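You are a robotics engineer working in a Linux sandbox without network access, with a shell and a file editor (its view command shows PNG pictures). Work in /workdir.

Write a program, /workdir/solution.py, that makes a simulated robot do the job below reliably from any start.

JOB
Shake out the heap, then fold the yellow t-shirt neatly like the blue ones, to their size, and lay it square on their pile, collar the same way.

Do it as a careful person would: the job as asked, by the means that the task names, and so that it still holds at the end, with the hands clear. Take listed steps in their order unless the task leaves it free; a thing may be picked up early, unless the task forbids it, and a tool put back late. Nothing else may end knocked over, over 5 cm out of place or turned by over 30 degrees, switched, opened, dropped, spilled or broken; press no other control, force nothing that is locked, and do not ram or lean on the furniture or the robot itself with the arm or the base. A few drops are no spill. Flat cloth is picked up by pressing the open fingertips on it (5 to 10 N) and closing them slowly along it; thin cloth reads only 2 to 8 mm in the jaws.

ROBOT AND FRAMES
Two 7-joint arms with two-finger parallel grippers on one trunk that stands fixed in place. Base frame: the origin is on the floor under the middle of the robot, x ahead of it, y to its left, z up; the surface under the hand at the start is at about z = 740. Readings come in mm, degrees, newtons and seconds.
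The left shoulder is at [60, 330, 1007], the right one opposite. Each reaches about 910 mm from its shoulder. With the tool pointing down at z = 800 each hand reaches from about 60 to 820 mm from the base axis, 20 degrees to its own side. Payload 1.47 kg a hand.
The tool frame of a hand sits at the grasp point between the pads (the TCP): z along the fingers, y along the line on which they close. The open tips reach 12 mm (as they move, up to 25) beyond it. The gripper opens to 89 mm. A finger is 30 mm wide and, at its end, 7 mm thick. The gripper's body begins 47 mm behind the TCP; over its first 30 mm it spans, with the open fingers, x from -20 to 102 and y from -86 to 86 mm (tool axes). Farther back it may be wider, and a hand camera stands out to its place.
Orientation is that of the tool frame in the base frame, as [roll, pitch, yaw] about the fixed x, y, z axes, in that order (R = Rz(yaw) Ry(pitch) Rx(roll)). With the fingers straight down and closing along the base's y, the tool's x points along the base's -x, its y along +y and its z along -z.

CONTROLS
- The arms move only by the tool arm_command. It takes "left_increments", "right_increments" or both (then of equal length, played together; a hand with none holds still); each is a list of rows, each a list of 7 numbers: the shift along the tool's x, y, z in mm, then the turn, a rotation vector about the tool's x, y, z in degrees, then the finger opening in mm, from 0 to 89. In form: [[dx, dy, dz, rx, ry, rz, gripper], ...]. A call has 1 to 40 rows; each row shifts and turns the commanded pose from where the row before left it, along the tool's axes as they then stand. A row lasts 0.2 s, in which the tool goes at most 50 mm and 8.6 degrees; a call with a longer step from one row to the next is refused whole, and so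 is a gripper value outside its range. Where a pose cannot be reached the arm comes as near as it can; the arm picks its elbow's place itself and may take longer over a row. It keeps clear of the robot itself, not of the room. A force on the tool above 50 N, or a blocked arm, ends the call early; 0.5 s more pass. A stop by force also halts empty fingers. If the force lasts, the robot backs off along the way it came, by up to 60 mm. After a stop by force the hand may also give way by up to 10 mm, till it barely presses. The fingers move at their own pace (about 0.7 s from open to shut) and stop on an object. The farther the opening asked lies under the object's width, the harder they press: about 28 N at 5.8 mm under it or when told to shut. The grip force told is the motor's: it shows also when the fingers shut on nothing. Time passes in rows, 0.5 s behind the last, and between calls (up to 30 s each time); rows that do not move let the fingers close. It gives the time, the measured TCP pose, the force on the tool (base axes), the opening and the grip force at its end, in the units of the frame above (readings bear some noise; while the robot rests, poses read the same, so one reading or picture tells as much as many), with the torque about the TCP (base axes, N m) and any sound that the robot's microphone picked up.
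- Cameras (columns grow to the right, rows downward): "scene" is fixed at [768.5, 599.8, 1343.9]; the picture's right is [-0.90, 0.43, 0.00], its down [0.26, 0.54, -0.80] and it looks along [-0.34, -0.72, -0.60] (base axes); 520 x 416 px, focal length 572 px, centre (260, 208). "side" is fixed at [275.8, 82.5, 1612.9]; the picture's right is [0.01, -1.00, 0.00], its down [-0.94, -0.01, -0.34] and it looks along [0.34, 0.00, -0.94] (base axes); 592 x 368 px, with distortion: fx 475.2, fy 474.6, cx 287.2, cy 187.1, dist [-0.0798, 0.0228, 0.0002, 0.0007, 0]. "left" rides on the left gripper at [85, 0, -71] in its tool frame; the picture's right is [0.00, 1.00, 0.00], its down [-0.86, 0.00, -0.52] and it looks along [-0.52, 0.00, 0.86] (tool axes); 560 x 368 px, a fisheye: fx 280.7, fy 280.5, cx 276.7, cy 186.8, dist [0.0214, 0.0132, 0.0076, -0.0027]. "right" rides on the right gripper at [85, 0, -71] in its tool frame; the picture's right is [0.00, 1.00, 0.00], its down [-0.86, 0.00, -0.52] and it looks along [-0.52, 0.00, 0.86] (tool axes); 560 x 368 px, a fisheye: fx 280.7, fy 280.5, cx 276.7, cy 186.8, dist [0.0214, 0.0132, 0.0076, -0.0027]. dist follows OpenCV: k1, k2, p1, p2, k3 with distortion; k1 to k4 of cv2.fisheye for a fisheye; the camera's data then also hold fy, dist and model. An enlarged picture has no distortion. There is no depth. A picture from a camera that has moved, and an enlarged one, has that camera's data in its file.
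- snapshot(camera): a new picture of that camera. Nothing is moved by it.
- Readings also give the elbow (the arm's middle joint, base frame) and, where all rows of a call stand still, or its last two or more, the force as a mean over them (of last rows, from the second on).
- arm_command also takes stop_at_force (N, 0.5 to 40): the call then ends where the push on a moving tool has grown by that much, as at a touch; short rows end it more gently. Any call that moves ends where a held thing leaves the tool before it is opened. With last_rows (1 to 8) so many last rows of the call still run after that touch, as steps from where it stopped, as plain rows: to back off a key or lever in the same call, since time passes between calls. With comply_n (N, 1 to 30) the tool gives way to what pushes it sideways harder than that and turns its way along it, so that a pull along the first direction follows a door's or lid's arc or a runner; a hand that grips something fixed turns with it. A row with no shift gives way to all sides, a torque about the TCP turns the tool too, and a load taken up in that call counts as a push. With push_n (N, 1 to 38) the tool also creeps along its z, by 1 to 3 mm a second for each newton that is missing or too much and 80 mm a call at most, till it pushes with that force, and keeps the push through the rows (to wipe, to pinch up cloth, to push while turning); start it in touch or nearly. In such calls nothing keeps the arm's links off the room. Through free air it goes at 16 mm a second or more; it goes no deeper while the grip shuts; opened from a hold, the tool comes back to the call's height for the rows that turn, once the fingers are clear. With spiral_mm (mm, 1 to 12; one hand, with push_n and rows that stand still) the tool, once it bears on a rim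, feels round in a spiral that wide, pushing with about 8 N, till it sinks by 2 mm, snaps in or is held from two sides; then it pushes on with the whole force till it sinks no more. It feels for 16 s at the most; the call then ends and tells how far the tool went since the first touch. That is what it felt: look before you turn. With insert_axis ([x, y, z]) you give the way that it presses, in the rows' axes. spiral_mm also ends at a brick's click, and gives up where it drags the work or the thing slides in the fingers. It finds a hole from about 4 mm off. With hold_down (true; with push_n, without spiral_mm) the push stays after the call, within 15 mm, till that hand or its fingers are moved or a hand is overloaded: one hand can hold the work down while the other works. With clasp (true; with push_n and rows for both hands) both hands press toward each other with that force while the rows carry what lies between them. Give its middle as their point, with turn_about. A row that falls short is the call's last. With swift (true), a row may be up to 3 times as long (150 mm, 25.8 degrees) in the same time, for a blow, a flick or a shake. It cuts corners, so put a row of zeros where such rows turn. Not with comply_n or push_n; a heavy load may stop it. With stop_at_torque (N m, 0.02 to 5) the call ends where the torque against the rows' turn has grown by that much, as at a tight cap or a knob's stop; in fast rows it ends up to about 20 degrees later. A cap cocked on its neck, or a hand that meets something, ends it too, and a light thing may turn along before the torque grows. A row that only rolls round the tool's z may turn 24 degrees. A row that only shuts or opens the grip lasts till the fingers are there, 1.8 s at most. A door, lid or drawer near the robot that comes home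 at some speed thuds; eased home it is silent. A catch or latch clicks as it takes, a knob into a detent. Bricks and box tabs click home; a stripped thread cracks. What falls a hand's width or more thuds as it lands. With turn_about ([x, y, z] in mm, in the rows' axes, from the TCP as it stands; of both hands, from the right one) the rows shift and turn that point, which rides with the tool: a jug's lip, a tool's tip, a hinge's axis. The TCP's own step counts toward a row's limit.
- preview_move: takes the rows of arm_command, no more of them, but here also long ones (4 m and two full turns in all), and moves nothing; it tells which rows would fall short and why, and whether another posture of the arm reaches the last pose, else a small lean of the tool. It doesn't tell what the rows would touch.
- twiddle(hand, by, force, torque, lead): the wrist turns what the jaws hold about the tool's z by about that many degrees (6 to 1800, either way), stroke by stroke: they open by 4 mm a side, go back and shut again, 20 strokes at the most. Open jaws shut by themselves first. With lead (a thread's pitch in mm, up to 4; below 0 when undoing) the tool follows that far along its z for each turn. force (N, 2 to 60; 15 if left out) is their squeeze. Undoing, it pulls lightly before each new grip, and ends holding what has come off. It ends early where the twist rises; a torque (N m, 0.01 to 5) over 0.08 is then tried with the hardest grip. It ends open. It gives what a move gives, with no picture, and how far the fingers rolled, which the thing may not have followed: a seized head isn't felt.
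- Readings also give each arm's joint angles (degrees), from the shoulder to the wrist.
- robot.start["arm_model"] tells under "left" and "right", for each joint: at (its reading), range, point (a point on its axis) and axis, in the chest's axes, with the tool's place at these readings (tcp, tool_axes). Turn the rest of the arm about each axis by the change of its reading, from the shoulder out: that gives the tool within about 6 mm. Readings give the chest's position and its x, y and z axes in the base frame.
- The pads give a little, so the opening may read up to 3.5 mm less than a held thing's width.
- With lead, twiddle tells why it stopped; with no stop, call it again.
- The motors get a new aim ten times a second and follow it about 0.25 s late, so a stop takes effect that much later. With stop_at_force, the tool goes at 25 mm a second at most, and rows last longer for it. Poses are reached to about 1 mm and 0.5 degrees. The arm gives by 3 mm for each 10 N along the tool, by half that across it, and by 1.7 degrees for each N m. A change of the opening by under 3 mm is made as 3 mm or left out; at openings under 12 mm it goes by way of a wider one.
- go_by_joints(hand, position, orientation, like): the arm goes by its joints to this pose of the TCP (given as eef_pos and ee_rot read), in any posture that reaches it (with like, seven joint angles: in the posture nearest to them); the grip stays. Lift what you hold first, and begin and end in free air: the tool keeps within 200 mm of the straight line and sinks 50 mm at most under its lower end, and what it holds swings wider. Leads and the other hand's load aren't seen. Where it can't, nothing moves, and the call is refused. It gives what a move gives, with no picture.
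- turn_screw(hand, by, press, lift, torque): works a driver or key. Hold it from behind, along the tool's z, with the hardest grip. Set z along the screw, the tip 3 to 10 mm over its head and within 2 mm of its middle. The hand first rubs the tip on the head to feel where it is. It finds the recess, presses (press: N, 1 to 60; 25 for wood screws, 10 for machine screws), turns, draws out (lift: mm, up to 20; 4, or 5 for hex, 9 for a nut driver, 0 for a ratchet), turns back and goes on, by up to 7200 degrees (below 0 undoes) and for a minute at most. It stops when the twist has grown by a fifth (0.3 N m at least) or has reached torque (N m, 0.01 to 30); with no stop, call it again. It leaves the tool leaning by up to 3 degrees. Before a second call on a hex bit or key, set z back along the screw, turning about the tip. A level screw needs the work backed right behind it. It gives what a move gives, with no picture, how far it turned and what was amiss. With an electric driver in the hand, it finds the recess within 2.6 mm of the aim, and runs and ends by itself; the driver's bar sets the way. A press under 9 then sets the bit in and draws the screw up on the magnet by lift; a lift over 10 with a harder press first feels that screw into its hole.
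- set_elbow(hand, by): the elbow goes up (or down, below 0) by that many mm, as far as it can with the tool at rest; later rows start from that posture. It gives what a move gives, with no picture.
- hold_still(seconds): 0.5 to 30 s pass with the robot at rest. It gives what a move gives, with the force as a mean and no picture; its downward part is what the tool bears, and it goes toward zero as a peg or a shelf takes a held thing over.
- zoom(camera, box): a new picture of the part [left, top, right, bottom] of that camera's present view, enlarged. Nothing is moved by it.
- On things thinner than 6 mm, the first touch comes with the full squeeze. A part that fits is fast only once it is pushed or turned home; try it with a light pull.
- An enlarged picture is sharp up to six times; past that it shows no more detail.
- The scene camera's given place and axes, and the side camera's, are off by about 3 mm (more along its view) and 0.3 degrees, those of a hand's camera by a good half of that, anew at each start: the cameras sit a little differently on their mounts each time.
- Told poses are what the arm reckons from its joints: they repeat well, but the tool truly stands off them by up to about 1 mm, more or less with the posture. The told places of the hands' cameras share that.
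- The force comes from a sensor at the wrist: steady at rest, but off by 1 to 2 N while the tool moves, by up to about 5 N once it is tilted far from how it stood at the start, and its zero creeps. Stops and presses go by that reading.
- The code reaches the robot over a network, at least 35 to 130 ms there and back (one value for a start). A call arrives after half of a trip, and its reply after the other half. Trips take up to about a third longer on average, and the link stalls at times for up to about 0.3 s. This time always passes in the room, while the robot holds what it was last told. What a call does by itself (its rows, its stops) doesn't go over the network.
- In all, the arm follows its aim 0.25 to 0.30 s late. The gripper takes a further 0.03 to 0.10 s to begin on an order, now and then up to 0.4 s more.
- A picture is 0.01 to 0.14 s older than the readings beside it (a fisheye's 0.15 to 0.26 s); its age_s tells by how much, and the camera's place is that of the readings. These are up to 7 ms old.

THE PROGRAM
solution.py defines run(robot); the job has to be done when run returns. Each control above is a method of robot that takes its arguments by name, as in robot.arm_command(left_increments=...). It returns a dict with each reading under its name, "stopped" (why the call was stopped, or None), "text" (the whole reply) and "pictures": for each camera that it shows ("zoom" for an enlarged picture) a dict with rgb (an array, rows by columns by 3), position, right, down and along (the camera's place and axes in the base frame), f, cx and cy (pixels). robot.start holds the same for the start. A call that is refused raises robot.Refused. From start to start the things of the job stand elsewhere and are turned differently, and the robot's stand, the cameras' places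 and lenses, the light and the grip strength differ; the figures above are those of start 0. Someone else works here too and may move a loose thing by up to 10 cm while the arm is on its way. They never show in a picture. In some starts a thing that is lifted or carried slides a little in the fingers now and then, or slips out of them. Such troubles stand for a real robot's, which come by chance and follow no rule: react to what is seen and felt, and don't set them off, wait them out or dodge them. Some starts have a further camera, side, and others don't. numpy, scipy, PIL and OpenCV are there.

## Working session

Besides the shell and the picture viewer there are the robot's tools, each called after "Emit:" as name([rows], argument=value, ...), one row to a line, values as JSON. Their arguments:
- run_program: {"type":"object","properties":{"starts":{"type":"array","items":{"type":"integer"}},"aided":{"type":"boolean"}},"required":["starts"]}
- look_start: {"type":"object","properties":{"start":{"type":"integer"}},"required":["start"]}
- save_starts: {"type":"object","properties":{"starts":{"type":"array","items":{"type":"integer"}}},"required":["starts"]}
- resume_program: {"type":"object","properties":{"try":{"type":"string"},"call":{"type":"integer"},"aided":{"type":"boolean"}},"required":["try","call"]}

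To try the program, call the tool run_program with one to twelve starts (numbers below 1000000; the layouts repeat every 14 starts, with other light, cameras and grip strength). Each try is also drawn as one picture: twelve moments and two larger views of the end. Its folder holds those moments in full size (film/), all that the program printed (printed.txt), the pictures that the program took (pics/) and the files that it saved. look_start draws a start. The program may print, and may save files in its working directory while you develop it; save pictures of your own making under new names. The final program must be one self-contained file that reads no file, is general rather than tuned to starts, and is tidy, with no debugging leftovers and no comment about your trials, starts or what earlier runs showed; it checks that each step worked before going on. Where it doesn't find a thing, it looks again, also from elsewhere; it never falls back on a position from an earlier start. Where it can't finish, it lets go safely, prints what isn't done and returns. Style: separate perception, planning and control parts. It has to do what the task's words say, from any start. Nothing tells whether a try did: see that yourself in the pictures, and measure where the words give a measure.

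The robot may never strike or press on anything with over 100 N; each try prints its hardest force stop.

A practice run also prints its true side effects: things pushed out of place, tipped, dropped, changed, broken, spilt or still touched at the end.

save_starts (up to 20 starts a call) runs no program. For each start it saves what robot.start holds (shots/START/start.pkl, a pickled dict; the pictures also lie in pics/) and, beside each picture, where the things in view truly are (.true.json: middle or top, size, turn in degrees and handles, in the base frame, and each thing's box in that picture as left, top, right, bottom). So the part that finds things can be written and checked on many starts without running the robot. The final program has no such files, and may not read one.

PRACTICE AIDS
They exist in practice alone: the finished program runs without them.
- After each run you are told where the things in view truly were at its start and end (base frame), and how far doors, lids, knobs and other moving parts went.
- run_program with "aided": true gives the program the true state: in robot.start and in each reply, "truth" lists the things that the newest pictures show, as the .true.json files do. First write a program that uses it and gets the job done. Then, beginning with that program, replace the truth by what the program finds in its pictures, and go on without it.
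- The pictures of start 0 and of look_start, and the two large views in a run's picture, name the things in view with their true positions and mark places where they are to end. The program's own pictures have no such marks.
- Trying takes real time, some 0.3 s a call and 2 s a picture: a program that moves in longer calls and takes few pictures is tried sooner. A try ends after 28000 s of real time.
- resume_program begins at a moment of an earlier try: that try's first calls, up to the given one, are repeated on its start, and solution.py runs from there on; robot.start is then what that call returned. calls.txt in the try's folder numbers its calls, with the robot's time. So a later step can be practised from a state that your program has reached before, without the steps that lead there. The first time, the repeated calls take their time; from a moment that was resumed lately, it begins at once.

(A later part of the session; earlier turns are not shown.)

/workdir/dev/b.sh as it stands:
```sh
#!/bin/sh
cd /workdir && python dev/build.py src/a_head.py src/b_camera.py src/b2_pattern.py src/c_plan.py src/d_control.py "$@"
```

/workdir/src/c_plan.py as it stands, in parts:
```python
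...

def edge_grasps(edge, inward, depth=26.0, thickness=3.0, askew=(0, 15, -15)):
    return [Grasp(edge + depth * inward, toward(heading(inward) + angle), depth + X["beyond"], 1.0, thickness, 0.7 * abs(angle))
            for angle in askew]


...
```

```bash
cd /workdir && cat dev/j1.py dev/v1.py dev/dry.py dev/fake.py
```

```text
FOLD_U, FOLD_V = 94.0, 195.0
FULL = list(PATTERN.values())
FOLDED = [(FOLD_U - 2, 0), (FOLD_U - 2, 399), PATTERN["neck"], PATTERN["nape"]]
X = {}


def outline_of(left, right):
    return np.vstack([np.array(left, float), np.array(right, float)[::-1] * [-1, 1]])


def survey(arms, lane, name):
    arms.withdraw({hand: looking(hand, np.array([565, lane.origin[1] + 133 * SIDE[hand], 1290]), -70.0 * SIDE[hand])
                   for hand in HANDS})
    views = [arms.view(hand) for hand in HANDS]
    chart = Chart(views)
    mask = chart.shirt()
    if name != "heap":
        arms.close_up("left", views[0], [above(p, 0) for p in chart.outline(mask)])
    return chart, mask


def free_tips(chart, mask):
    inside = ndimage.binary_erosion(chart.seen, iterations=6)
    return [tip for tip in tips(chart, mask) if chart.sample(inside, [tip[0]])[0] > 0.5]


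def pinch_tip(arms, hand, tip):
    lifted = lambda hand, plan: [(0.3 * abs(plan.shut.yaw + 70 * SIDE[hand]), [reaching(hand, above(plan.grasp.point, 150), plan.shut.yaw)])]
    plan = best_plans({hand: with_routes(hand, [tip_grasp(*tip[:2])], lifted)}, arms.foresee)[1][hand]
    arms.pinch({hand: plan._replace(hover=plan.hover._replace(position=plan.hover.position + [0, 0, 50]))})


def drag_tail(arms, hand, lane):
    s, tip, yaw = SIDE[hand], arms.tip(hand), arms.pose(hand).yaw
    top = above(lane.world([-s * 260, 115]), 485)
    arms.move([{hand: pose} for pose in (
        reaching(hand, tip + [0, 0, 150], yaw),
        reaching(hand, above((tip + top)[:2] / 2, 455), -70.0 * s),
        reaching(hand, top, -70.0 * s),
        reaching(hand, above(lane.world([s * 270, 120]), 85), -70.0 * s))])
    arms.check_hold([hand])


def take_tail(arms, hand, lane):
    s = SIDE[hand]
    holder = arms.position(OTHER[hand])
    arms.withdraw({hand: looking(hand, above(lane.world([s * 130, 125]), 490), -80.0 * s)})
    chart = Chart([arms.view(hand)])
    mask = chart.shirt()
    found = free_tips(chart, mask)
    tip = max(found, key=lambda t: np.linalg.norm(t[0] - holder[:2]) - 150 * t[2])
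    D.chart(chart, "tail", [t[0] for t in found], [[tip[0], tip[0] + 40 * tip[1]]], mask)
    pinch_tip(arms, hand, tip)


def shake(arms, lane):
    still = {hand: arms.pose(hand) for hand in HANDS}
    swings = [{hand: reaching(hand, arms.tip(hand) + np.append(along * lane.up, rise), pose.yaw, pose.lean) for hand, pose in still.items()}
              for along, rise in ((55, -20), (-55, 30), (55, -20), (-55, 30), (0, 0), (0, 0), (0, 0))]
    arms.move(swings, 148.0, 25.0, swift=True)
    arms.check_hold(HANDS)


def shake_out(arms, lane, chart, mask):
    centre = chart.xy[mask].mean(axis=0)
    found = free_tips(chart, mask)
    tip = max(found, key=lambda t: np.linalg.norm(t[0] - centre) - 250 * t[2])
    D.chart(chart, "heap", [t[0] for t in found], [[tip[0], tip[0] + 40 * tip[1]]], mask)
    hand = "left" if tip[0][1] > centre[1] else "right"
    arms.travel({OTHER[hand]: parked(OTHER[hand])})
    pinch_tip(arms, hand, tip)
    drag_tail(arms, hand, lane)
    take_tail(arms, OTHER[hand], lane)
    arms.move([{hand: arms.pose(hand)._replace(grip=OPEN)}])
    arms.travel({hand: parked(hand)})
    hand = OTHER[hand]
    drag_tail(arms, hand, lane)
    take_tail(arms, OTHER[hand], lane)
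    line = arms.tip("left") - arms.tip("right")
    span = np.linalg.norm(line) - 30
    yaws = {h: arms.pose(h).yaw + wrap(heading(across(lane.up)) - heading(line)) for h in HANDS}
    stretched = lambda: {h: holding(h, lane, yaws[h], span, SHAKE_AT, 360) for h in HANDS}
    arms.move([{h: reaching(h, arms.tip(h) + [0, 0, 140], arms.pose(h).yaw) for h in HANDS}, stretched()])
    pull = lambda: (arms.force("right") - arms.force("left"))[:2] @ across(lane.up) / 2
    slack = pull()
    while span < 640 and pull() - slack < 1.5:
        arms.check_hold(HANDS)
        span += 50 if pull() - slack < 0.5 else 25
        arms.move([stretched()])
    D.log("stretched", span, pull() - slack)
    span -= max(0, pull() - slack - 1.0) * 9
    arms.move([stretched()])
    shake(arms, lane)
    arms.follow({h: laying(h, lane, yaws[h], span, 335, 65) for h in HANDS})


def spread(arms, lane, match, end):
    frame = match.frame
    if end == "shoulders":
        u, depth, inward = X["u"], 30.0, -frame.up
        v = np.interp(u, (50, 157), (418, 370))
        hang, lead = v - depth, LENGTH - v + depth
    else:
        u, v, depth, inward = 135.0, 0.0, 26.0, frame.up
        hang, lead = LENGTH - depth, depth
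    grasps = [edge_grasps(match.edge_at((s * u, v)), inward, depth) for s in (1, -1)]
    cost, plans = two_handed(*grasps, spread_routes(lane, hang, lead), arms.foresee)
    D.plans("spread " + end, cost, plans)
    arms.pinch(plans)
    arms.follow({h: plans[h].route[:3] for h in HANDS})
    shake(arms, lane)
    arms.robot.snapshot(camera="scene")
    arms.follow({h: plans[h].route[3:] for h in HANDS})


def corner(match, uv, outward, radius=60.0):
    direction = match.frame.direction(outward)
    near = match.edge[np.linalg.norm(match.edge - match.frame.world(uv), axis=1) < radius]
    return near[np.argmax(near @ direction)], -direction


def fold(arms, grasps, point, onward, thickness, name):
    cost, plans = two_handed(*grasps, fold_routes(point, onward, thickness), arms.foresee)
    D.plans(name, cost, plans)
    arms.pinch(plans)
    arms.follow({h: plans[h].route[:4] for h in HANDS}, step=28.0)
    arms.follow({h: plans[h].route[4:] for h in HANDS}, step=28.0)


def fold_side(arms, match, s):
    frame = match.frame
    onward = frame.direction((-s, 0))
    grasps = [corner_grasps(*corner(match, (s * 160, 0), (s, -1)), onward),
              corner_grasps(*corner(match, (s * 200, 330), (s, 0.26), 100), onward)]
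    fold(arms, grasps, frame.world((s * FOLD_U, 0)), onward, 6.0, "side")


def fold_half(arms, match, end):
    frame = match.frame
    v, way = (0, 1) if end == "hem" else (399, -1)
    grasps = [corner_grasps(*corner(match, (s * 92, v), (s, -way), 45), frame.up, 34.0, 6.0) for s in (1, -1)]
    fold(arms, grasps, frame.world((0, FOLD_V)), way * frame.up, 14.0, "half " + end)


def box_of(chart, mask, up):
    """(frame at the middle, width, length) of the least box round a patch, with its axis near `up`."""
    outline = chart.outline(mask)
    angle = cv2.minAreaRect(outline.astype(np.float32))[2]
    frame = Frame(np.zeros(2), toward(heading(up) + wrap(angle - heading(up), 90)))
    low, high = np.percentile(frame.local(outline), (3, 97), axis=0)
    return Frame(frame.world((low + high) / 2), frame.up), *(high - low)


def look_at_pile(arms, place):
    arms.withdraw({"left": looking("left", above(place, 400), 0.0)})
    view = arms.view("left")
    arms.close_up("left", view, [above(place + 190 * toward(a), 50) for a in range(0, 360, 45)])
    return Chart([view], z=TABLE_Z + 48)


def stack(arms, packet, width, length, flipped, pile):
    kind = X["carry"]
    options = []
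    for s in ((0,) if kind == "mid" else (1, -1)):
        edge = np.array([s * width / 2, -length / 2])
        inward = unit([-s, 1])
        if s:
            grasps = corner_grasps(packet.world(edge), packet.direction(inward), packet.direction(inward if kind == "corner" else across(inward)), 42.0, 9.0)
            grasps = [min(grasps, key=lambda g: g.cost)]
        else:
            grasps = edge_grasps(packet.world(edge), packet.up, 36.0, 9.0, (0,))
        g = packet.local(grasps[0].point)
        t0 = unit(-g)
        hang = max((np.array([a * width, length]) / 2 - g) @ t0 for a in (1, -1))
        mirror = np.array([-1 if flipped else 1, 1])
        goal, trail, t0 = pile.world(g * mirror), pile.direction(t0 * mirror), packet.direction(t0)
        turn = wrap(heading(trail) - heading(t0) + 180 * flipped)

        def routes(hand, plan):
            p, yaw = plan.grasp.point, plan.shut.yaw
            for extra in (-360, 0, 360):
                end = yaw + turn + extra
                poses = [reaching(hand, above(p + 0.25 * hang * t0, 0.5 * hang), yaw),
                         reaching(hand, above(p + 0.6 * hang * t0, hang + 95), yaw),
                         reaching(hand, above(goal + (hang + 25) * trail, hang + 95), end),
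                         reaching(hand, above(goal + (hang + 15) * trail, hang + 45), end),
                         reaching(hand, above(goal + (hang / 2 + 30) * trail, hang / 2 + 55), end, 15 * trail),
                         reaching(hand, above(goal + 55 * trail, 95), end, 28 * trail),
                         reaching(hand, above(goal, 66), end, 36 * trail)]
                yield 0.1 * abs(turn + extra), poses + letting_go(hand, poses[-1], -trail)
        options += with_routes("left", grasps, routes)
    cost, plans = best_plans({"left": options}, arms.foresee)
    plan = plans["left"]
    D.plans("stack " + kind, cost, plans)
    arms.travel({"right": parked("right")})
    arms.pinch({"left": plan})
    arms.follow({"left": plan.route[:2]}, step=35.0)
    arms.robot.snapshot(camera="scene")
    if "side" in arms.robot.start["pictures"]:
        arms.robot.snapshot(camera="side")
    arms.follow({"left": plan.route[2:7]}, step=35.0)
    arms.follow({"left": plan.route[7:]}, step=28.0)


def drawn(chart, mask, match, name):
    D.chart(chart, name, [], [match.frame.world(np.vstack([match.pattern, match.pattern[:1]]))], mask)


def lay_flat(arms, lane, chart, mask):
    holds = 0
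    fresh = True
    while arms.reading["t"] < 230:
        try:
            match = Match(chart, mask)
            front = (mask & (chart.warm > 0.95)).sum() * 4 > 600
            shoulders = min(match.agreement((s * 120, 387)) for s in (1, -1))
            hem = min(match.agreement((s * 160, 0), 60) for s in (1, -1))
            cuffs = [match.agreement((s * 220, 290), 60) for s in (1, -1)]
            merit = match.merit(match.frame)
            D.log("STATE merit", merit, "all", match.agreement(), "shoulders", shoulders, "hem", hem, "cuffs", cuffs, "front", front, "up", heading(match.frame.up), match.frame.origin, "area", match.area)
            if not fresh:
                drawn(chart, mask, match, "laid")
            body = min(shoulders, hem) > 0.6 and merit > 0.5
            if body and not front and holds:
                return match
            if fresh or merit < 0.3 or max(shoulders, hem) < 0.7:
                fresh = False
                holds = 0
                shake_out(arms, lane, chart, mask)
            else:
                far = "shoulders" if match.frame.up[0] > 0 else "hem"
                spread(arms, lane, match, far if body and front else "shoulders" if shoulders >= 0.7 and (not holds or hem < 0.7) else "hem")
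                holds += 1
        except Setback as trouble:
            D.log("SETBACK", trouble)
            let_go(arms)
        chart, mask = survey(arms, lane, "laid")


def let_go(arms):
    try:
        arms.move([{h: arms.pose(h)._replace(grip=60.0) for h in HANDS}])
        arms.move([{h: arms.pose(h)._replace(position=arms.position(h) + [0, 0, max(0, 900 - arms.position(h)[2])]) for h in HANDS}])
    except Setback:
        pass


def run(robot):
    arms = Arms(robot)
    D.arms = arms
    X.update(D.variant(robot))
    lane = Frame(np.array([345.0, 100.0]), np.array([1.0, 0.0]))
    chart, mask = survey(arms, lane, "heap")
    lane = lane._replace(origin=np.array([345.0, 70.0 if chart.xy[mask].mean(axis=0)[1] > 100 else -25.0]))
    top = look_at_pile(arms, chart.xy[chart.blue()].mean(axis=0))
    pile = box_of(top, top.blue(), lane.up)
    D.log("pile", pile[0].origin, heading(pile[0].up), pile[1:])
    pile = pile[0]
    match = lay_flat(arms, lane, chart, mask)
    if match is None:
        return
    first = 1 if match.frame.direction((1, 0))[1] > 0 else -1
    fold_side(arms, match, first)
    chart, mask = survey(arms, lane, "one")
    match = Match(chart, mask, outline_of(*(FOLDED, FULL)[::first]), match.frame)
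    drawn(chart, mask, match, "one")
    D.log("ONE", match.merit(match.frame), match.agreement())
    fold_side(arms, match, -first)
    chart, mask = survey(arms, lane, "strip")
    match = Match(chart, mask, outline_of(FOLDED, FOLDED), match.frame)
    drawn(chart, mask, match, "strip")
    D.log("STRIP", match.merit(match.frame), match.agreement())
    end = X["half"]
    fold_half(arms, match, end)
    chart, mask = survey(arms, lane, "packet")
    packet, width, length = box_of(chart, mask, match.frame.up * (1 if end == "hem" else -1))
    D.chart(chart, "packet", [], [packet.world(np.array([[1, 1], [1, -1], [-1, -1], [-1, 1], [1, 1]]) * [width / 2, length / 2])], mask)
    D.log("PACKET", packet.origin, heading(packet.up), width, length)
    stack(arms, packet, width, length, end == "hem", pile)
    top = look_at_pile(arms, pile.origin)
    D.chart(top, "end", [], [pile.world(np.array([[1, 1], [1, -1], [-1, -1], [-1, 1], [1, 1]]) * [94.5, 114.5])], top.shirt())


def VARIANT(n):
    return dict(beyond=(14.0, 14.0, 4.0)[n % 3], scoop=(6.0, 0.0, 0.0)[n % 3], u=(115.0, 148.0)[n // 3 % 2], half=("hem", "collar")[n % 2],
                carry=("mid", "corner", "mid", "across")[n // 2 % 4])


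# dry run: made-up charts, hands 135 mm above the table, no pressing
import os
TABLE_Z = 740.0 if os.environ.get('FAKE') else 870.0
class Dry:
    n = 0
def synth(poly, front=False):
    chart = Chart([])
    chart.seen[:] = True
    m = np.zeros(chart.seen.shape, np.uint8)
    cv2.fillPoly(m, [np.round((poly - chart.corner) / 2)[:, ::-1].astype(np.int32)], 1)
    chart.rgb[m > 0] = (220, 180, 40)
    chart.warm[:] = 0; chart.yellow[:] = 0
    chart.warm[m > 0] = 1.0 if front else 0.4
    chart.yellow[m > 0] = 1.2
    return chart, m > 0
_survey, _move = survey, Arms.move
def survey(arms, lane, name):
    arms.withdraw({hand: looking(hand, np.array([565, lane.origin[1] + 133 * SIDE[hand], 1290]), -70.0 * SIDE[hand]) for hand in HANDS})
    n = D.layout(arms.robot); c = lane.origin[1]; far = n // 2 % 2
    f = Frame(np.array([345.0, c]), toward(3)) if far else Frame(np.array([763.0, c]), toward(177))
    Dry.n += 1
    if name == "laid" and Dry.n == 2:
        s = 1 if n % 3 else -1
        g = Frame(np.array([290.0, c + s * 100]), toward(-s * 35))
        return synth(g.world(np.array([(160, 0), (158, 242), (196, 236), (238, 316), (157, 370), (50, 418), (20, 406), (-20, 406), (-50, 418), (-157, 370), (-230, 316)]) * [s, 1]), True)
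    if name == "laid": return synth(f.world(whole(FULL)))
    if name == "one": return synth(f.world(outline_of(*(FOLDED, FULL)[::1 if far else -1])))
    if name == "strip": return synth(f.world(whole(FOLDED)))
    if name == "packet": return synth(f.world(whole([(92, 195), (92, 418 if X["half"] == "hem" else -28)])))
    chart = Chart([arms.view(h) for h in HANDS], z=743)
    return chart, chart.shirt()
def shake_out(*a): pass
def look_at_pile(arms, place):
    arms.withdraw({"left": looking("left", above(place, 400 + 740 - TABLE_Z), 0.0)})
    view = arms.view("left")
    arms.close_up("left", view, [above(place + 190 * toward(a), 50 + 740 - TABLE_Z) for a in range(0, 360, 45)])
    return Chart([view], z=788)
def move(self, legs, step=48.0, turn=8.3, **options):
    options.pop("push_n", None)
    try:
        _move(self, legs, step, turn, **options)
    except Setback as e:
        D.log("SETBACK", e)
Arms.move = move
Arms.check_hold = lambda *a: None
"""Kinematic stand-in for the robot: checks row limits and reach, shows a stored ortho picture."""
import sys,pickle,copy,os; sys.path.insert(0,'/workdir/dev')
import numpy as np, cv2
from scipy.spatial.transform import Rotation as Rot
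import kin, lib0
class Fake:
    class Refused(Exception): pass
    def __init__(s,n=0,pic=None,ik=True):
        s.start=pickle.load(open(f'/workdir/shots/{n}/start.pkl','rb')); s.r={k:v for k,v in s.start.items() if k not in('pictures','arm_model','text')}
        s.src=lib0.View(pic or s.start['pictures']['left']); s.useik=ik
        s.p={h:np.array(s.r[h+'_eef_pos']) for h in lib0.HANDS}; s.R={h:Rot.from_euler('xyz',s.r[h+'_ee_rot'],degrees=True).as_matrix() for h in lib0.HANDS}
        s.q={h:np.array(s.r[h+'_joint angles']) for h in lib0.HANDS}
    def arm_command(s,**k):
        m=3 if k.get('swift') else 1
        for h in lib0.HANDS:
            rows=k.get(h+'_increments')
            if not rows: continue
            assert 1<=len(rows)<=40; worst=0
            for r in rows:
                assert np.linalg.norm(r[:3])<=50*m and np.linalg.norm(r[3:6])<=8.6*m and 0<=r[6]<=89,r
                s.p[h]=s.p[h]+s.R[h]@r[:3]; s.R[h]=s.R[h]@Rot.from_rotvec(r[3:6],degrees=True).as_matrix()
                if s.useik:
                    s.q[h],e=kin.ARMS[h].ik(s.p[h],s.R[h],s.q[h],25); worst=max(worst,e)
            if worst>3: print('reach',s.r['t'],h,round(worst),s.p[h].round(),s.q[h].round())
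            n=len(rows)
            if not s.useik:
                import solution as S; sg=S.SIDE[h]; y=S.heading(s.R[h][:,0]); b=S.bearing(h,s.p[h]); s.q[h][6]=sg*S.wrap(y-b)
            s.r.update({h+'_eef_pos':list(s.p[h]),h+'_ee_rot':list(Rot.from_matrix(s.R[h]).as_euler('xyz',degrees=True)),h+'_joint angles':list(s.q[h]),h+'_finger_gap':max(2.4,rows[-1][6])})
        s.r['t']=round(s.r['t']+0.2*n+0.5,1)
        return dict(s.r)
    def go_by_joints(s,hand,position,orientation,like):
        h=hand; s.p[h]=np.array(position); s.R[h]=Rot.from_euler('xyz',orientation,degrees=True).as_matrix()
        s.q[h],e=kin.ARMS[h].ik(s.p[h],s.R[h],like)
        s.r.update({h+'_eef_pos':list(s.p[h]),h+'_ee_rot':list(orientation),h+'_joint angles':list(s.q[h])}); s.r['t']+=2
        return dict(s.r)
    def hold_still(s,seconds): return dict(s.r)
    def render(s,pic,shape):
        pic['rgb']=np.zeros(shape+(3,),np.uint8); v=lib0.View(pic)
        px=np.stack(np.meshgrid(np.arange(shape[1]),np.arange(shape[0])),-1)
        u=s.src.project(v.on_plane(px,742)).astype(np.float32)
        pic['rgb']=cv2.remap(s.src.rgb,u,None,cv2.INTER_LINEAR); return pic
    def cam(s,h):
        R=s.R[h]; pic=dict(s.start['pictures'][h]); pic.update(position=s.p[h]+R@[85,0,-71],right=R@[0,1,0],down=R@[-0.855,0,-0.519],along=R@[-0.519,0,0.855]); return pic
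    def snapshot(s,camera):
        if camera not in s.p: return dict(s.r,pictures={camera:s.start['pictures'][camera]})
        return dict(s.r,pictures={camera:s.render(s.cam(camera),(368,560))})
    def zoom(s,camera,box):
        pic=s.cam(camera); pic['rgb']=0; v=lib0.View(pic); d=v.rays(np.array([box[:2],box[2:]],float))@v.R.T; d=d[:,:2]/d[:,2:]
        f=560/np.ptp(d,axis=0).max(); c=280-f*d.mean(0); pic.update(f=f,fy=f,cx=c[0],cy=c[1],model=None)
        return dict(s.r,pictures={'zoom':s.render(pic,(560,560))})
if __name__=='__main__':
    os.environ['FAKE']='1'
    sys.path.insert(0,'/workdir'); import solution, shutil
    shutil.rmtree('/workdir/tmp/fake',ignore_errors=True); os.makedirs('/workdir/tmp/fake'); os.chdir('/workdir/tmp/fake')
    import util
    solution.run(Fake(int(sys.argv[1]),util.load('/workdir/'+sys.argv[2]) if len(sys.argv)>2 else None,ik=True))
```

```bash
cd /workdir && sed -i 's/false/False/g; s/true\b/True/g; s/null/None/g' src/z_debug.py && dev/b.sh dev/j1.py dev/v1.py dev/dry.py && for n in 0 1 4 10; do echo == $n; ( time timeout 250 python dev/fake.py $n ) 2>&1 | cut -c1-200 | tail -12; grep -E "PLAN|SETBACK|costs" tmp/fake/log.txt | cut -c1-170; done
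```

```text
== 0
reach 12.7 right 25 [651. 118. 828.] [ 51.  70. -23.  36.   1.  77.  82.]
reach 14.6 right 20 [663. 100. 771.] [ 48.  76. -21.  32.   0.  73.  82.]
reach 15.5 right 18 [649.  83. 771.] [ 46.  81. -21.  23.   0.  80.  82.]
reach 17.6 right 230 [ 515.  -46. 1169.] [ 29.  59. -10.  -1.  12. 137. 108.]
reach 20.3 right 119 [ 515.  -46. 1169.] [ 29.  59. -10.  -1.  12. 137. 108.]
reach 22.2 right 633 [344. -46. 844.] [ 29. 116. -28.  -1.   9. 173. 138.]

real	0m5.290s
user	0m5.328s
sys	0m0.176s
  12.7     1s costs [768]
  12.7     1s PLAN spread shoulders 768 left at [519,269] closing -130 sweep 1 open 44 yaw -40 lean [11,-18] cost 33 end lean [36,0]
  12.7     1s PLAN spread shoulders 768 right at [651,78] closing -130 sweep 1 open 44 yaw -40 lean [11,-18] cost 451 end lean [36,0]
  32.2     3s costs [77,715]
  32.2     3s PLAN side 77 left at [748,208] closing -116 sweep 1 open 41 yaw -26 lean [6,-10] cost 34 end lean [7,0]
  32.2     3s PLAN side 77 right at [466,292] closing -168 sweep 0 open 61 yaw 102 lean [-8,39] cost 43 end lean [-8,32]
  46.4     4s costs [167,77]
  46.4     4s PLAN side 77 left at [444,-121] closing -17 sweep 0 open 61 yaw -107 lean [-3,-10] cost 25 end lean [-4,-32]
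  46.4     4s PLAN side 77 right at [733,-65] closing 154 sweep 1 open 41 yaw 64 lean [8,30] cost 52 end lean [27,-5]
  60.8     5s costs [76]
  60.8     5s PLAN half hem 76 left at [743,137] closing -160 sweep 1 open 43 yaw -70 lean [8,-40] cost 41 end lean [14,-40]
  60.8     5s PLAN half hem 76 right at [735,4.05] closing 65 sweep 1 open 43 yaw -25 lean [30,-7] cost 35 end lean [32,-7]
  76.4     5s PLAN stack mid 0.31 left at [534,82] closing 177 sweep 1 open 50 yaw -93 lean [-6,0] cost 0.31 end lean [36,0]
== 1

real	0m6.024s
user	0m6.161s
sys	0m0.080s
  12.7     1s costs [252]
  12.7     1s PLAN spread shoulders 252 left at [651,-32] closing 130 sweep 1 open 44 yaw -140 lean [15,13] cost 33 end lean [36,0]
  12.7     1s PLAN spread shoulders 252 right at [521,-224] closing 145 sweep 1 open 44 yaw 55 lean [23,33] cost 34 end lean [36,0]
  32.4     3s costs [157,150]
  32.4     3s PLAN side 150 left at [465,197] closing -56 sweep 1 open 41 yaw 34 lean [17,11] cost 44 end lean [16,-1]
  32.4     3s PLAN side 150 right at [748,113] closing 132 sweep 0 open 61 yaw 42 lean [22,20] cost 29 end lean [23,31]
  47.0     4s costs [289,74]
  47.0     4s PLAN side 74 left at [446,-215] closing 72 sweep 1 open 41 yaw -18 lean [38,-12] cost 50 end lean [39,-2]
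  47.0     4s PLAN side 74 right at [732,-160] closing 87 sweep 1 open 41 yaw -3 lean [0,0] cost 24 end lean [11,5]
  61.2     5s costs [66]
  61.2     5s PLAN half collar 66 left at [394,63] closing -26 sweep 1 open 43 yaw 64 lean [0,0] cost 33 end lean [17,-13]
  61.2     5s PLAN half collar 66 right at [385,-71] closing 20 sweep 1 open 43 yaw -70 lean [-3,9] cost 33 end lean [11,26]
  77.0     5s PLAN stack mid 381 left at [604,-15.9] closing -3 sweep 1 open 50 yaw -93 lean [1,10] cost 7.85 end lean [35,10]
== 4

real	0m5.409s
user	0m5.507s
sys	0m0.118s
  12.7     1s costs [135]
  12.7     1s PLAN spread shoulders 135 left at [657,-4.79] closing 160 sweep 1 open 44 yaw 70 lean [0,0] cost 95 end lean [36,0]
  12.7     1s PLAN spread shoulders 135 right at [493,-241] closing 160 sweep 1 open 44 yaw -110 lean [-3,-9] cost 41 end lean [36,0]
  33.0     3s costs [157,150]
  33.0     3s PLAN side 150 left at [465,197] closing -56 sweep 1 open 41 yaw 34 lean [17,11] cost 44 end lean [16,-1]
  33.0     3s PLAN side 150 right at [748,113] closing 132 sweep 0 open 61 yaw 42 lean [22,20] cost 29 end lean [23,31]
  47.6     4s costs [291,74]
  47.6     4s PLAN side 74 left at [446,-215] closing 72 sweep 1 open 41 yaw -18 lean [38,-12] cost 50 end lean [39,-2]
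  47.6     4s PLAN side 74 right at [732,-160] closing 87 sweep 1 open 41 yaw -3 lean [0,0] cost 24 end lean [11,5]
  61.8     5s costs [64]
  61.8     5s PLAN half hem 64 left at [742,43] closing -160 sweep 1 open 43 yaw -70 lean [14,-38] cost 41 end lean [14,-38]
  61.8     5s PLAN half hem 64 right at [735,-89] closing 65 sweep 1 open 43 yaw -25 lean [9,-4] cost 23 end lean [32,-5]
  77.2     5s PLAN stack mid 25 left at [534,-12.53] closing 177 sweep 1 open 50 yaw 87 lean [0,0] cost 25 end lean [32,-16]
== 10

real	0m5.131s
user	0m5.258s
sys	0m0.074s
  12.7     1s costs [135]
  12.7     1s PLAN spread shoulders 135 left at [657,-4.79] closing 160 sweep 1 open 44 yaw 70 lean [0,0] cost 95 end lean [36,0]
  12.7     1s PLAN spread shoulders 135 right at [493,-241] closing 160 sweep 1 open 44 yaw -110 lean [-3,-9] cost 41 end lean [36,0]
  33.0     2s costs [43,34]
  33.0     2s PLAN side 34 left at [642,198] closing -80 sweep 1 open 41 yaw 10 lean [0,0] cost 16.57 end lean [12,8]
  33.0     2s PLAN side 34 right at [360,112] closing -132 sweep 0 open 61 yaw -42 lean [-7,7] cost 17.25 end lean [-9,32]
  47.6     4s costs [48,54]
  47.6     4s PLAN side 48 left at [376,-160] closing 115 sweep 1 open 41 yaw 25 lean [-9,-4] cost 11.5 end lean [-8,-32]
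  47.6     4s PLAN side 48 right at [662,-215] closing 63 sweep 1 open 41 yaw -27 lean [-18,9] cost 36 end lean [4,-5]
  62.2     4s costs [54]
  62.2     4s PLAN half hem 54 left at [367,43] closing -20 sweep 1 open 43 yaw 70 lean [-3,-9] cost 29 end lean [2,-25]
  62.2     4s PLAN half hem 54 right at [375,-91] closing 26 sweep 1 open 43 yaw -64 lean [0,0] cost 26 end lean [7,14]
  77.8     5s PLAN stack corner 8.1 left at [565,50] closing -42 sweep 1 open 50 yaw 48 lean [0,0] cost 8.1 end lean [15,33]
```

View /workdir/start0/pics/000_scene.png

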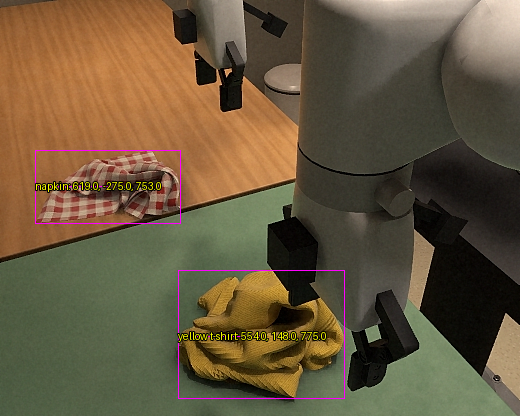

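View /workdir/start0/pics/000_side.png

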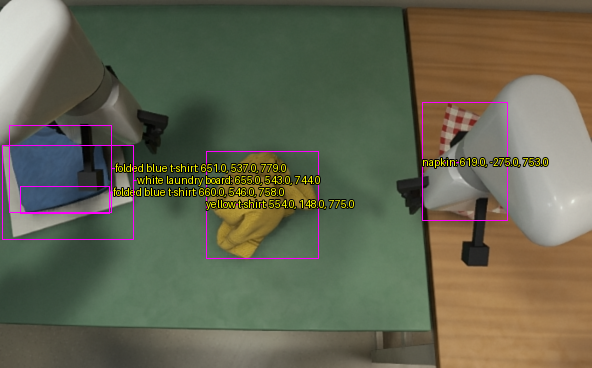

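Emit:
run_program(starts=[0,1,4,10], aided=true)

```text
start 0: the program ran to its end; ended at 121 s after 59 calls; force stops 0; side effects: none; picture: runs/008_start0/film.png
truly, at the start (base frame, mm): yellow t-shirt middle [554.0, 148.0, 775.0], its own corners (two of the hem, then the upper outer ends) [[562.0, 192.0, 741.0], [582.0, 142.0, 742.0], [564.0, 33.0, 741.0], [497.0, 188.0, 741.0]], the middle of its top edge [554.0, 119.0, 796.0], 18% lying open; napkin middle [619.0, -275.0, 753.0], its own corners [[577.0, -242.0, 741.0], [625.0, -181.0, 743.0], [789.0, -252.0, 741.0], [544.0, -397.0, 741.0]], 41% lying open; folded blue t-shirt middle [651.0, 537.0, 779.0], turned -70.0 degrees; folded blue t-shirt middle [660.0, 546.0, 758.0], turned -72.0 degrees; white laundry board middle [655.0, 543.0, 744.0], turned -71.0 degrees
truly, at the end (base frame, mm): yellow t-shirt middle [554.0, 148.0, 775.0], its own corners (two of the hem, then the upper outer ends) [[562.0, 192.0, 741.0], [582.0, 142.0, 742.0], [564.0, 33.0, 741.0], [497.0, 188.0, 741.0]], the middle of its top edge [554.0, 119.0, 796.0], 18% lying open; folded blue t-shirt middle [651.0, 537.0, 779.0], turned -70.0 degrees; folded blue t-shirt middle [660.0, 546.0, 758.0], turned -72.0 degrees; white laundry board middle [655.0, 543.0, 744.0], turned -71.0 degrees

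start 1: the program ran to its end; ended at 129 s after 59 calls; force stops 0; side effects: none; picture: runs/008_start1/film.png
truly, at the start (base frame, mm): yellow t-shirt middle [558.0, 44.0, 772.0], its own corners (two of the hem, then the upper outer ends) [[479.0, 40.0, 741.0], [551.0, 49.0, 741.0], [607.0, -54.0, 741.0], [503.0, 121.0, 741.0]], the middle of its top edge [642.0, 22.0, 745.0], 20% lying open; folded blue t-shirt middle [610.0, 383.0, 779.0], turned -75.0 degrees; napkin middle [620.0, -375.0, 753.0], its own corners [[577.0, -342.0, 741.0], [625.0, -281.0, 743.0], [789.0, -352.0, 741.0], [544.0, -497.0, 741.0]], 41% lying open; folded blue t-shirt middle [620.0, 395.0, 758.0], turned -78.0 degrees; white laundry board middle [614.0, 388.0, 744.0], turned -76.0 degrees
truly, at the end (base frame, mm): yellow t-shirt middle [558.0, 44.0, 772.0], its own corners (two of the hem, then the upper outer ends) [[479.0, 40.0, 741.0], [551.0, 49.0, 741.0], [607.0, -54.0, 741.0], [503.0, 121.0, 741.0]], the middle of its top edge [642.0, 22.0, 745.0], 20% lying open; folded blue t-shirt middle [610.0, 383.0, 779.0], turned -75.0 degrees; folded blue t-shirt middle [620.0, 395.0, 758.0], turned -78.0 degrees; white laundry board middle [614.0, 388.0, 744.0], turned -76.0 degrees

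start 4: the program ran to its end; ended at 122 s after 59 calls; force stops 0; side effects: none; picture: runs/008_start4/film.png
truly, at the start (base frame, mm): yellow t-shirt middle [552.0, 26.0, 772.0], its own corners (two of the hem, then the upper outer ends) [[631.0, 31.0, 741.0], [559.0, 22.0, 741.0], [503.0, 124.0, 741.0], [607.0, -51.0, 741.0]], the middle of its top edge [468.0, 48.0, 745.0], 20% lying open; napkin middle [620.0, -375.0, 753.0], its own corners [[577.0, -342.0, 741.0], [625.0, -281.0, 743.0], [789.0, -352.0, 741.0], [544.0, -497.0, 741.0]], 41% lying open; folded blue t-shirt middle [562.0, 430.0, 779.0], turned -116.0 degrees; folded blue t-shirt middle [571.0, 434.0, 758.0], turned -118.0 degrees; white laundry board middle [569.0, 431.0, 744.0], turned -117.0 degrees
truly, at the end (base frame, mm): yellow t-shirt middle [552.0, 26.0, 772.0], its own corners (two of the hem, then the upper outer ends) [[631.0, 31.0, 741.0], [559.0, 22.0, 741.0], [503.0, 124.0, 741.0], [607.0, -51.0, 741.0]], the middle of its top edge [468.0, 48.0, 745.0], 20% lying open; folded blue t-shirt middle [562.0, 430.0, 779.0], turned -116.0 degrees; folded blue t-shirt middle [571.0, 434.0, 758.0], turned -118.0 degrees; white laundry board middle [569.0, 431.0, 744.0], turned -117.0 degrees

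start 10: the program ran to its end; ended at 121 s after 59 calls; force stops 0; side effects: none; picture: runs/008_start10/film.png
truly, at the start (base frame, mm): yellow t-shirt middle [558.0, 44.0, 772.0], its own corners (two of the hem, then the upper outer ends) [[479.0, 40.0, 741.0], [551.0, 49.0, 741.0], [607.0, -54.0, 741.0], [503.0, 121.0, 741.0]], the middle of its top edge [642.0, 22.0, 745.0], 20% lying open; napkin middle [620.0, -375.0, 753.0], its own corners [[577.0, -342.0, 741.0], [625.0, -281.0, 743.0], [789.0, -352.0, 741.0], [544.0, -497.0, 741.0]], 41% lying open; folded blue t-shirt middle [649.0, 329.0, 779.0], turned -62.0 degrees; folded blue t-shirt middle [655.0, 333.0, 758.0], turned -64.0 degrees; white laundry board middle [651.0, 335.0, 744.0], turned -63.0 degrees
truly, at the end (base frame, mm): yellow t-shirt middle [558.0, 44.0, 772.0], its own corners (two of the hem, then the upper outer ends) [[479.0, 40.0, 741.0], [551.0, 49.0, 741.0], [607.0, -54.0, 741.0], [503.0, 121.0, 741.0]], the middle of its top edge [642.0, 22.0, 745.0], 20% lying open; folded blue t-shirt middle [649.0, 329.0, 779.0], turned -62.0 degrees; folded blue t-shirt middle [655.0, 333.0, 758.0], turned -64.0 degrees; white laundry board middle [651.0, 335.0, 744.0], turned -63.0 degrees
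```

```bash
cd /workdir && grep -E "REFUSED|SETBACK|tx|ERR" runs/008_start*/log.txt | cut -c1-330; echo; grep -E " mv . j | mv 0 j" runs/008_start1/log.txt | cut -c1-120 | head -8; head -12 runs/008_start1/log.txt | cut -c1-200
```

```text
runs/008_start0/log.txt:  18.4    29s   mv 11 s L [548,276,1001] y 77 l [-3,-4] g 44 F [-0.1,-0.1,-0.3] ERR 43 R [667,6.8,1000] y 101 l [-14,32] g 44 F [0.4,0.1,-0.1] ERR 70  | [[562,192,741],[582,142,742],[564,33,741],[497,188,741]] [554,119,796] 0.18 857
runs/008_start0/log.txt:  18.4    29s   tx right hand out of reach, approached as far as the arm can: row 9 (row 9: the arm is stretched; short by 8.0 mm and 1.0 degrees) [21,5.6,-17.9,104,6.5,74,78] [139,317,1294] [15.5,63,7.9,22,28,97,-79] [332,-247,1095]
runs/008_start0/log.txt:  18.4    29s SETBACK a hand fell short
runs/008_start0/log.txt:  20.2    32s   mv 5  L [547,276,980] y 84 l [-4,-4] g 44 F [-0.1,0,0.2] ERR 83 R [666,15.4,988] y 102 l [-14,32] g 44 F [0.5,0.1,0] ERR 107  | [[562,192,741],[582,142,742],[564,33,741],[497,188,741]] [554,119,796] 0.18 857
runs/008_start0/log.txt:  20.2    32s   tx right hand out of reach, approached as far as the arm can: row 1 (row 1: the arm is stretched; short by 11.0 mm and 1.0 degrees) [22,6.5,-18.2,107,6.8,71,85] [143,315,1292] [13.2,63,20,25,17.2,94,-78] [332,-247,1095]
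runs/008_start0/log.txt:  20.2    32s SETBACK a hand fell short
runs/008_start0/log.txt:  27.8    42s   mv 7 s L [505,188,1303] y 75 l [12,-4] g 0 F [-1.5,0.8,1.6] ERR 7.34 R [503,-51,1306] y 75 l [19,12] g 0 F [-2,0,2.8] ERR 10.65  | [[562,192,741],[582,142,742],[564,33,741],[497,188,741]] [554,119,796] 0.18 857
runs/008_start0/log.txt:  33.9    50s   mv 25  L [345,186,970] y 75 l [36,0] g 24 F [0.5,1,-0.3] R [343,-49,968] y 75 l [35,-1] g 24 F [0.6,0,0] ERR 6.64  | [[562,192,741],[582,142,742],[564,33,741],[497,188,741]] [554,119,796] 0.18 857
runs/008_start0/log.txt:  45.5    65s   mv 5 s L [758,262,951] y -71 l [8,-40] g 41 F [-0.3,0.5,2.1] R [477,247,950] y 101 l [-8,39] g 61 F [1.2,-0.1,1.5] ERR 5.08  | [[562,192,741],[582,142,742],[564,33,741],[497,188,741]] [554,119,796] 0.18 857
runs/008_start1/log.txt:  26.6    37s   mv 7 s L [507,96,1303] y 74 l [16,-9] g 0 F [-1.4,0.7,2.3] ERR 6.35 R [504,-146,1305] y 89 l [15,6] g 0 F [-3,0.3,1.6] ERR 8.29  | [[479,40,741],[551,49,741],[607,-54,741],[503,121,741]] [642,22,745] 0.2 851
runs/008_start10/log.txt:  24.7    38s   mv 7 s L [508,122,1290] y 75 l [11,-5] g 0 F [-1.5,-0.1,2.1] ERR 7.42 R [506,-171,1292] y 90 l [9,3] g 0 F [-1.9,0.1,2.8] ERR 8.6  | [[479,40,741],[551,49,741],[607,-54,741],[503,121,741]] [642,22,745] 0.2 851
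runs/008_start10/log.txt:  30.4    46s   mv 23  L [358,119,970] y 75 l [35,0] g 24 F [0.2,-0.6,0.2] R [358,-169,968] y 90 l [35,0] g 24 F [-0.3,0.9,1.5] ERR 5.85  | [[479,40,741],[551,49,741],[607,-54,741],[503,121,741]] [642,22,745] 0.2 851
runs/008_start4/log.txt:  17.7    28s   mv 7 s L [655,-37,963] y 41 l [16,13] g 44 F [0.4,0.3,2] ERR 5.91 R [511,-252,958] y 55 l [0,0] g 44 F [-0.3,0.4,0.5]  | [[631,31,741],[559,22,741],[503,124,741],[607,-51,741]] [468,48,745] 0.2 851
runs/008_start4/log.txt:  19.0    30s   mv 3  L [666,-26,897] y 40 l [15,13] g 44 F [0.2,0.2,-0.2] ERR 5.18 R [511,-255,898] y 55 l [0,0] g 44 F [0.2,0.1,-0.3]  | [[631,31,741],[559,22,741],[503,124,741],[607,-51,741]] [468,48,745] 0.2 851
runs/008_start4/log.txt:  83.8   104s   mv 3 s L [747,96,958] y -70 l [14,-38] g 42 F [0.2,-0.6,2.3] ERR 7.6 R [730,-115,969] y 20 l [10,4] g 43 F [0.5,0,2.6] ERR 6.26  | [[631,31,741],[559,22,741],[503,124,741],[607,-51,741]] [468,48,745] 0.2 851
runs/008_start4/log.txt:  85.8   106s   mv 3  L [759,62,899] y -70 l [14,-38] g 42 F [0.6,0.2,0.1] ERR 6.14 R [740,-110,897] y 20 l [9,3] g 43 F [0,0.3,0] ERR 6.07  | [[631,31,741],[559,22,741],[503,124,741],[607,-51,741]] [468,48,745] 0.2 851

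   2.6     3s   mv 0 j R [545,-90,1197] y 70 l [6,16] g 89 F [-0.2,-0.4,-0.2]  | [[479,40,741],[551,49,741],[607,-54,741
   5.0     6s   mv 0 j L [544,290,1197] y -70 l [6,-16] g 89 F [0.5,0,0.4]  | [[479,40,741],[551,49,741],[607,-54,741],[
   8.2    13s   mv 0 j L [549,390,1047] y 0 l [17,0] g 89 F [0.1,0,0.2]  | [[479,40,741],[551,49,741],[607,-54,741],[503
  11.3    19s   mv 0 j L [544,164,1197] y -70 l [6,-16] g 89 F [0.3,0.1,-0.1]  | [[479,40,741],[551,49,741],[607,-54,741
  13.2    21s   mv 0 j R [545,-214,1197] y 70 l [6,16] g 89 F [0.1,-0.2,-0.2]  | [[479,40,741],[551,49,741],[607,-54,741
  38.9    53s   mv 0 j L [544,164,1198] y -70 l [6,-16] g 24 F [0.3,-0.2,0.3]  | [[479,40,741],[551,49,741],[607,-54,741
  42.1    57s   mv 0 j R [545,-215,1197] y 70 l [6,16] g 24 F [-0.1,-0.3,0.1]  | [[479,40,741],[551,49,741],[607,-54,741
  56.7    72s   mv 0 j R [545,-214,1197] y 70 l [6,16] g 24 F [0.1,0.1,-0.1]  | [[479,40,741],[551,49,741],[607,-54,741]
   0.0     0s layout 1 {beyond:14 scoop:0 u:115 half:collar carry:mid}
   2.6     3s   mv 0 j R [545,-90,1197] y 70 l [6,16] g 89 F [-0.2,-0.4,-0.2]  | [[479,40,741],[551,49,741],[607,-54,741],[503,121,741]] [642,22,745] 0.2 851
   5.0     6s   mv 0 j L [544,290,1197] y -70 l [6,-16] g 89 F [0.5,0,0.4]  | [[479,40,741],[551,49,741],[607,-54,741],[503,121,741]] [642,22,745] 0.2 851
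   5.9     7s   mv 2 s L [544,290,1197] y -70 l [6,-16] g 89 F [0.2,0.1,0.2] R [544,-89,1197] y 70 l [6,16] g 89 F [-0.3,0,-0.1]  | [[479,40,741],[551,49,741],[607,-54,741],[503,121,741]] [642,22,745]
   8.2    13s   mv 0 j L [549,390,1047] y 0 l [17,0] g 89 F [0.1,0,0.2]  | [[479,40,741],[551,49,741],[607,-54,741],[503,121,741]] [642,22,745] 0.2 851
   9.2    14s   mv 2 s L [549,390,1048] y 0 l [17,0] g 89 F [0.1,-0.1,0]  | [[479,40,741],[551,49,741],[607,-54,741],[503,121,741]] [642,22,745] 0.2 851
   9.2    17s pile [608,383] 14.93 [173,208]
   9.2    17s STATE merit 0.14 all 0.18 shoulders 0 hem 0 cuffs [1,0] front False up 42 [414,-248] area 27880
  11.3    19s   mv 0 j L [544,164,1197] y -70 l [6,-16] g 89 F [0.3,0.1,-0.1]  | [[479,40,741],[551,49,741],[607,-54,741],[503,121,741]] [642,22,745] 0.2 851
  13.2    21s   mv 0 j R [545,-214,1197] y 70 l [6,16] g 89 F [0.1,-0.2,-0.2]  | [[479,40,741],[551,49,741],[607,-54,741],[503,121,741]] [642,22,745] 0.2 851
  15.0    23s   mv 2 s L [544,165,1197] y -70 l [6,-16] g 89 F [0.6,0.3,-0.1] R [544,-216,1198] y 70 l [6,16] g 89 F [0,0,-0.1]  | [[479,40,741],[551,49,741],[607,-54,741],[503,121,741]] [642,22,745] 
  15.0    23s STATE merit 0.59 all 0.6 shoulders 1 hem 0 cuffs [1,0.5] front True up -35 [291,75] area 97744
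```

```bash
cd /workdir && python - <<'E'
import re
p='src/c_plan.py'; s=open(p).read()
s=s.replace("askew=(0, 15, -15)):","askew=(0, 15, -15, 30, -30, 50, -50)):")
s=s.replace("1.0, thickness, 0.7 * abs(angle))","1.0, thickness,\n                  0.5 * abs(angle) + 0.03 * angle ** 2)")
open(p,'w').write(s)
E
dev/b.sh dev/j1.py dev/v1.py dev/dry.py && for n in 0 2 3; do echo == $n; timeout 250 python dev/fake.py $n 2>&1 | cut -c1-200 | tail -12; grep -E "PLAN spread|SETBACK" tmp/fake/log.txt | cut -c1-170; done; dev/b.sh dev/j1.py dev/v1.py
```

```text
== 0
reach 23.6 left 28 [344. 186. 844.] [ 173.   34. -150.  177.  -59.   -0.  162.]
  12.7     2s PLAN spread shoulders 369 left at [519,269] closing -160 sweep 1 open 44 yaw 110 lean [-9,7] cost 36 end lean [36,0]
  12.7     2s PLAN spread shoulders 369 right at [651,78] closing -175 sweep 1 open 44 yaw 95 lean [-9,39] cost 76 end lean [36,0]
== 2
  12.7     2s PLAN spread shoulders 89 left at [651,64] closing 160 sweep 1 open 34 yaw -110 lean [-3,-9] cost 31 end lean [36,0]
  12.7     2s PLAN spread shoulders 89 right at [518,-130] closing 175 sweep 1 open 34 yaw 85 lean [1,10] cost 58 end lean [36,0]
== 3
  12.7     1s PLAN spread shoulders 265 left at [491,285] closing -160 sweep 1 open 44 yaw -70 lean [8,-40] cost 49 end lean [36,0]
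  12.7     1s PLAN spread shoulders 265 right at [657,50] closing -115 sweep 1 open 44 yaw 155 lean [16,-14] cost 125 end lean [36,0]
```

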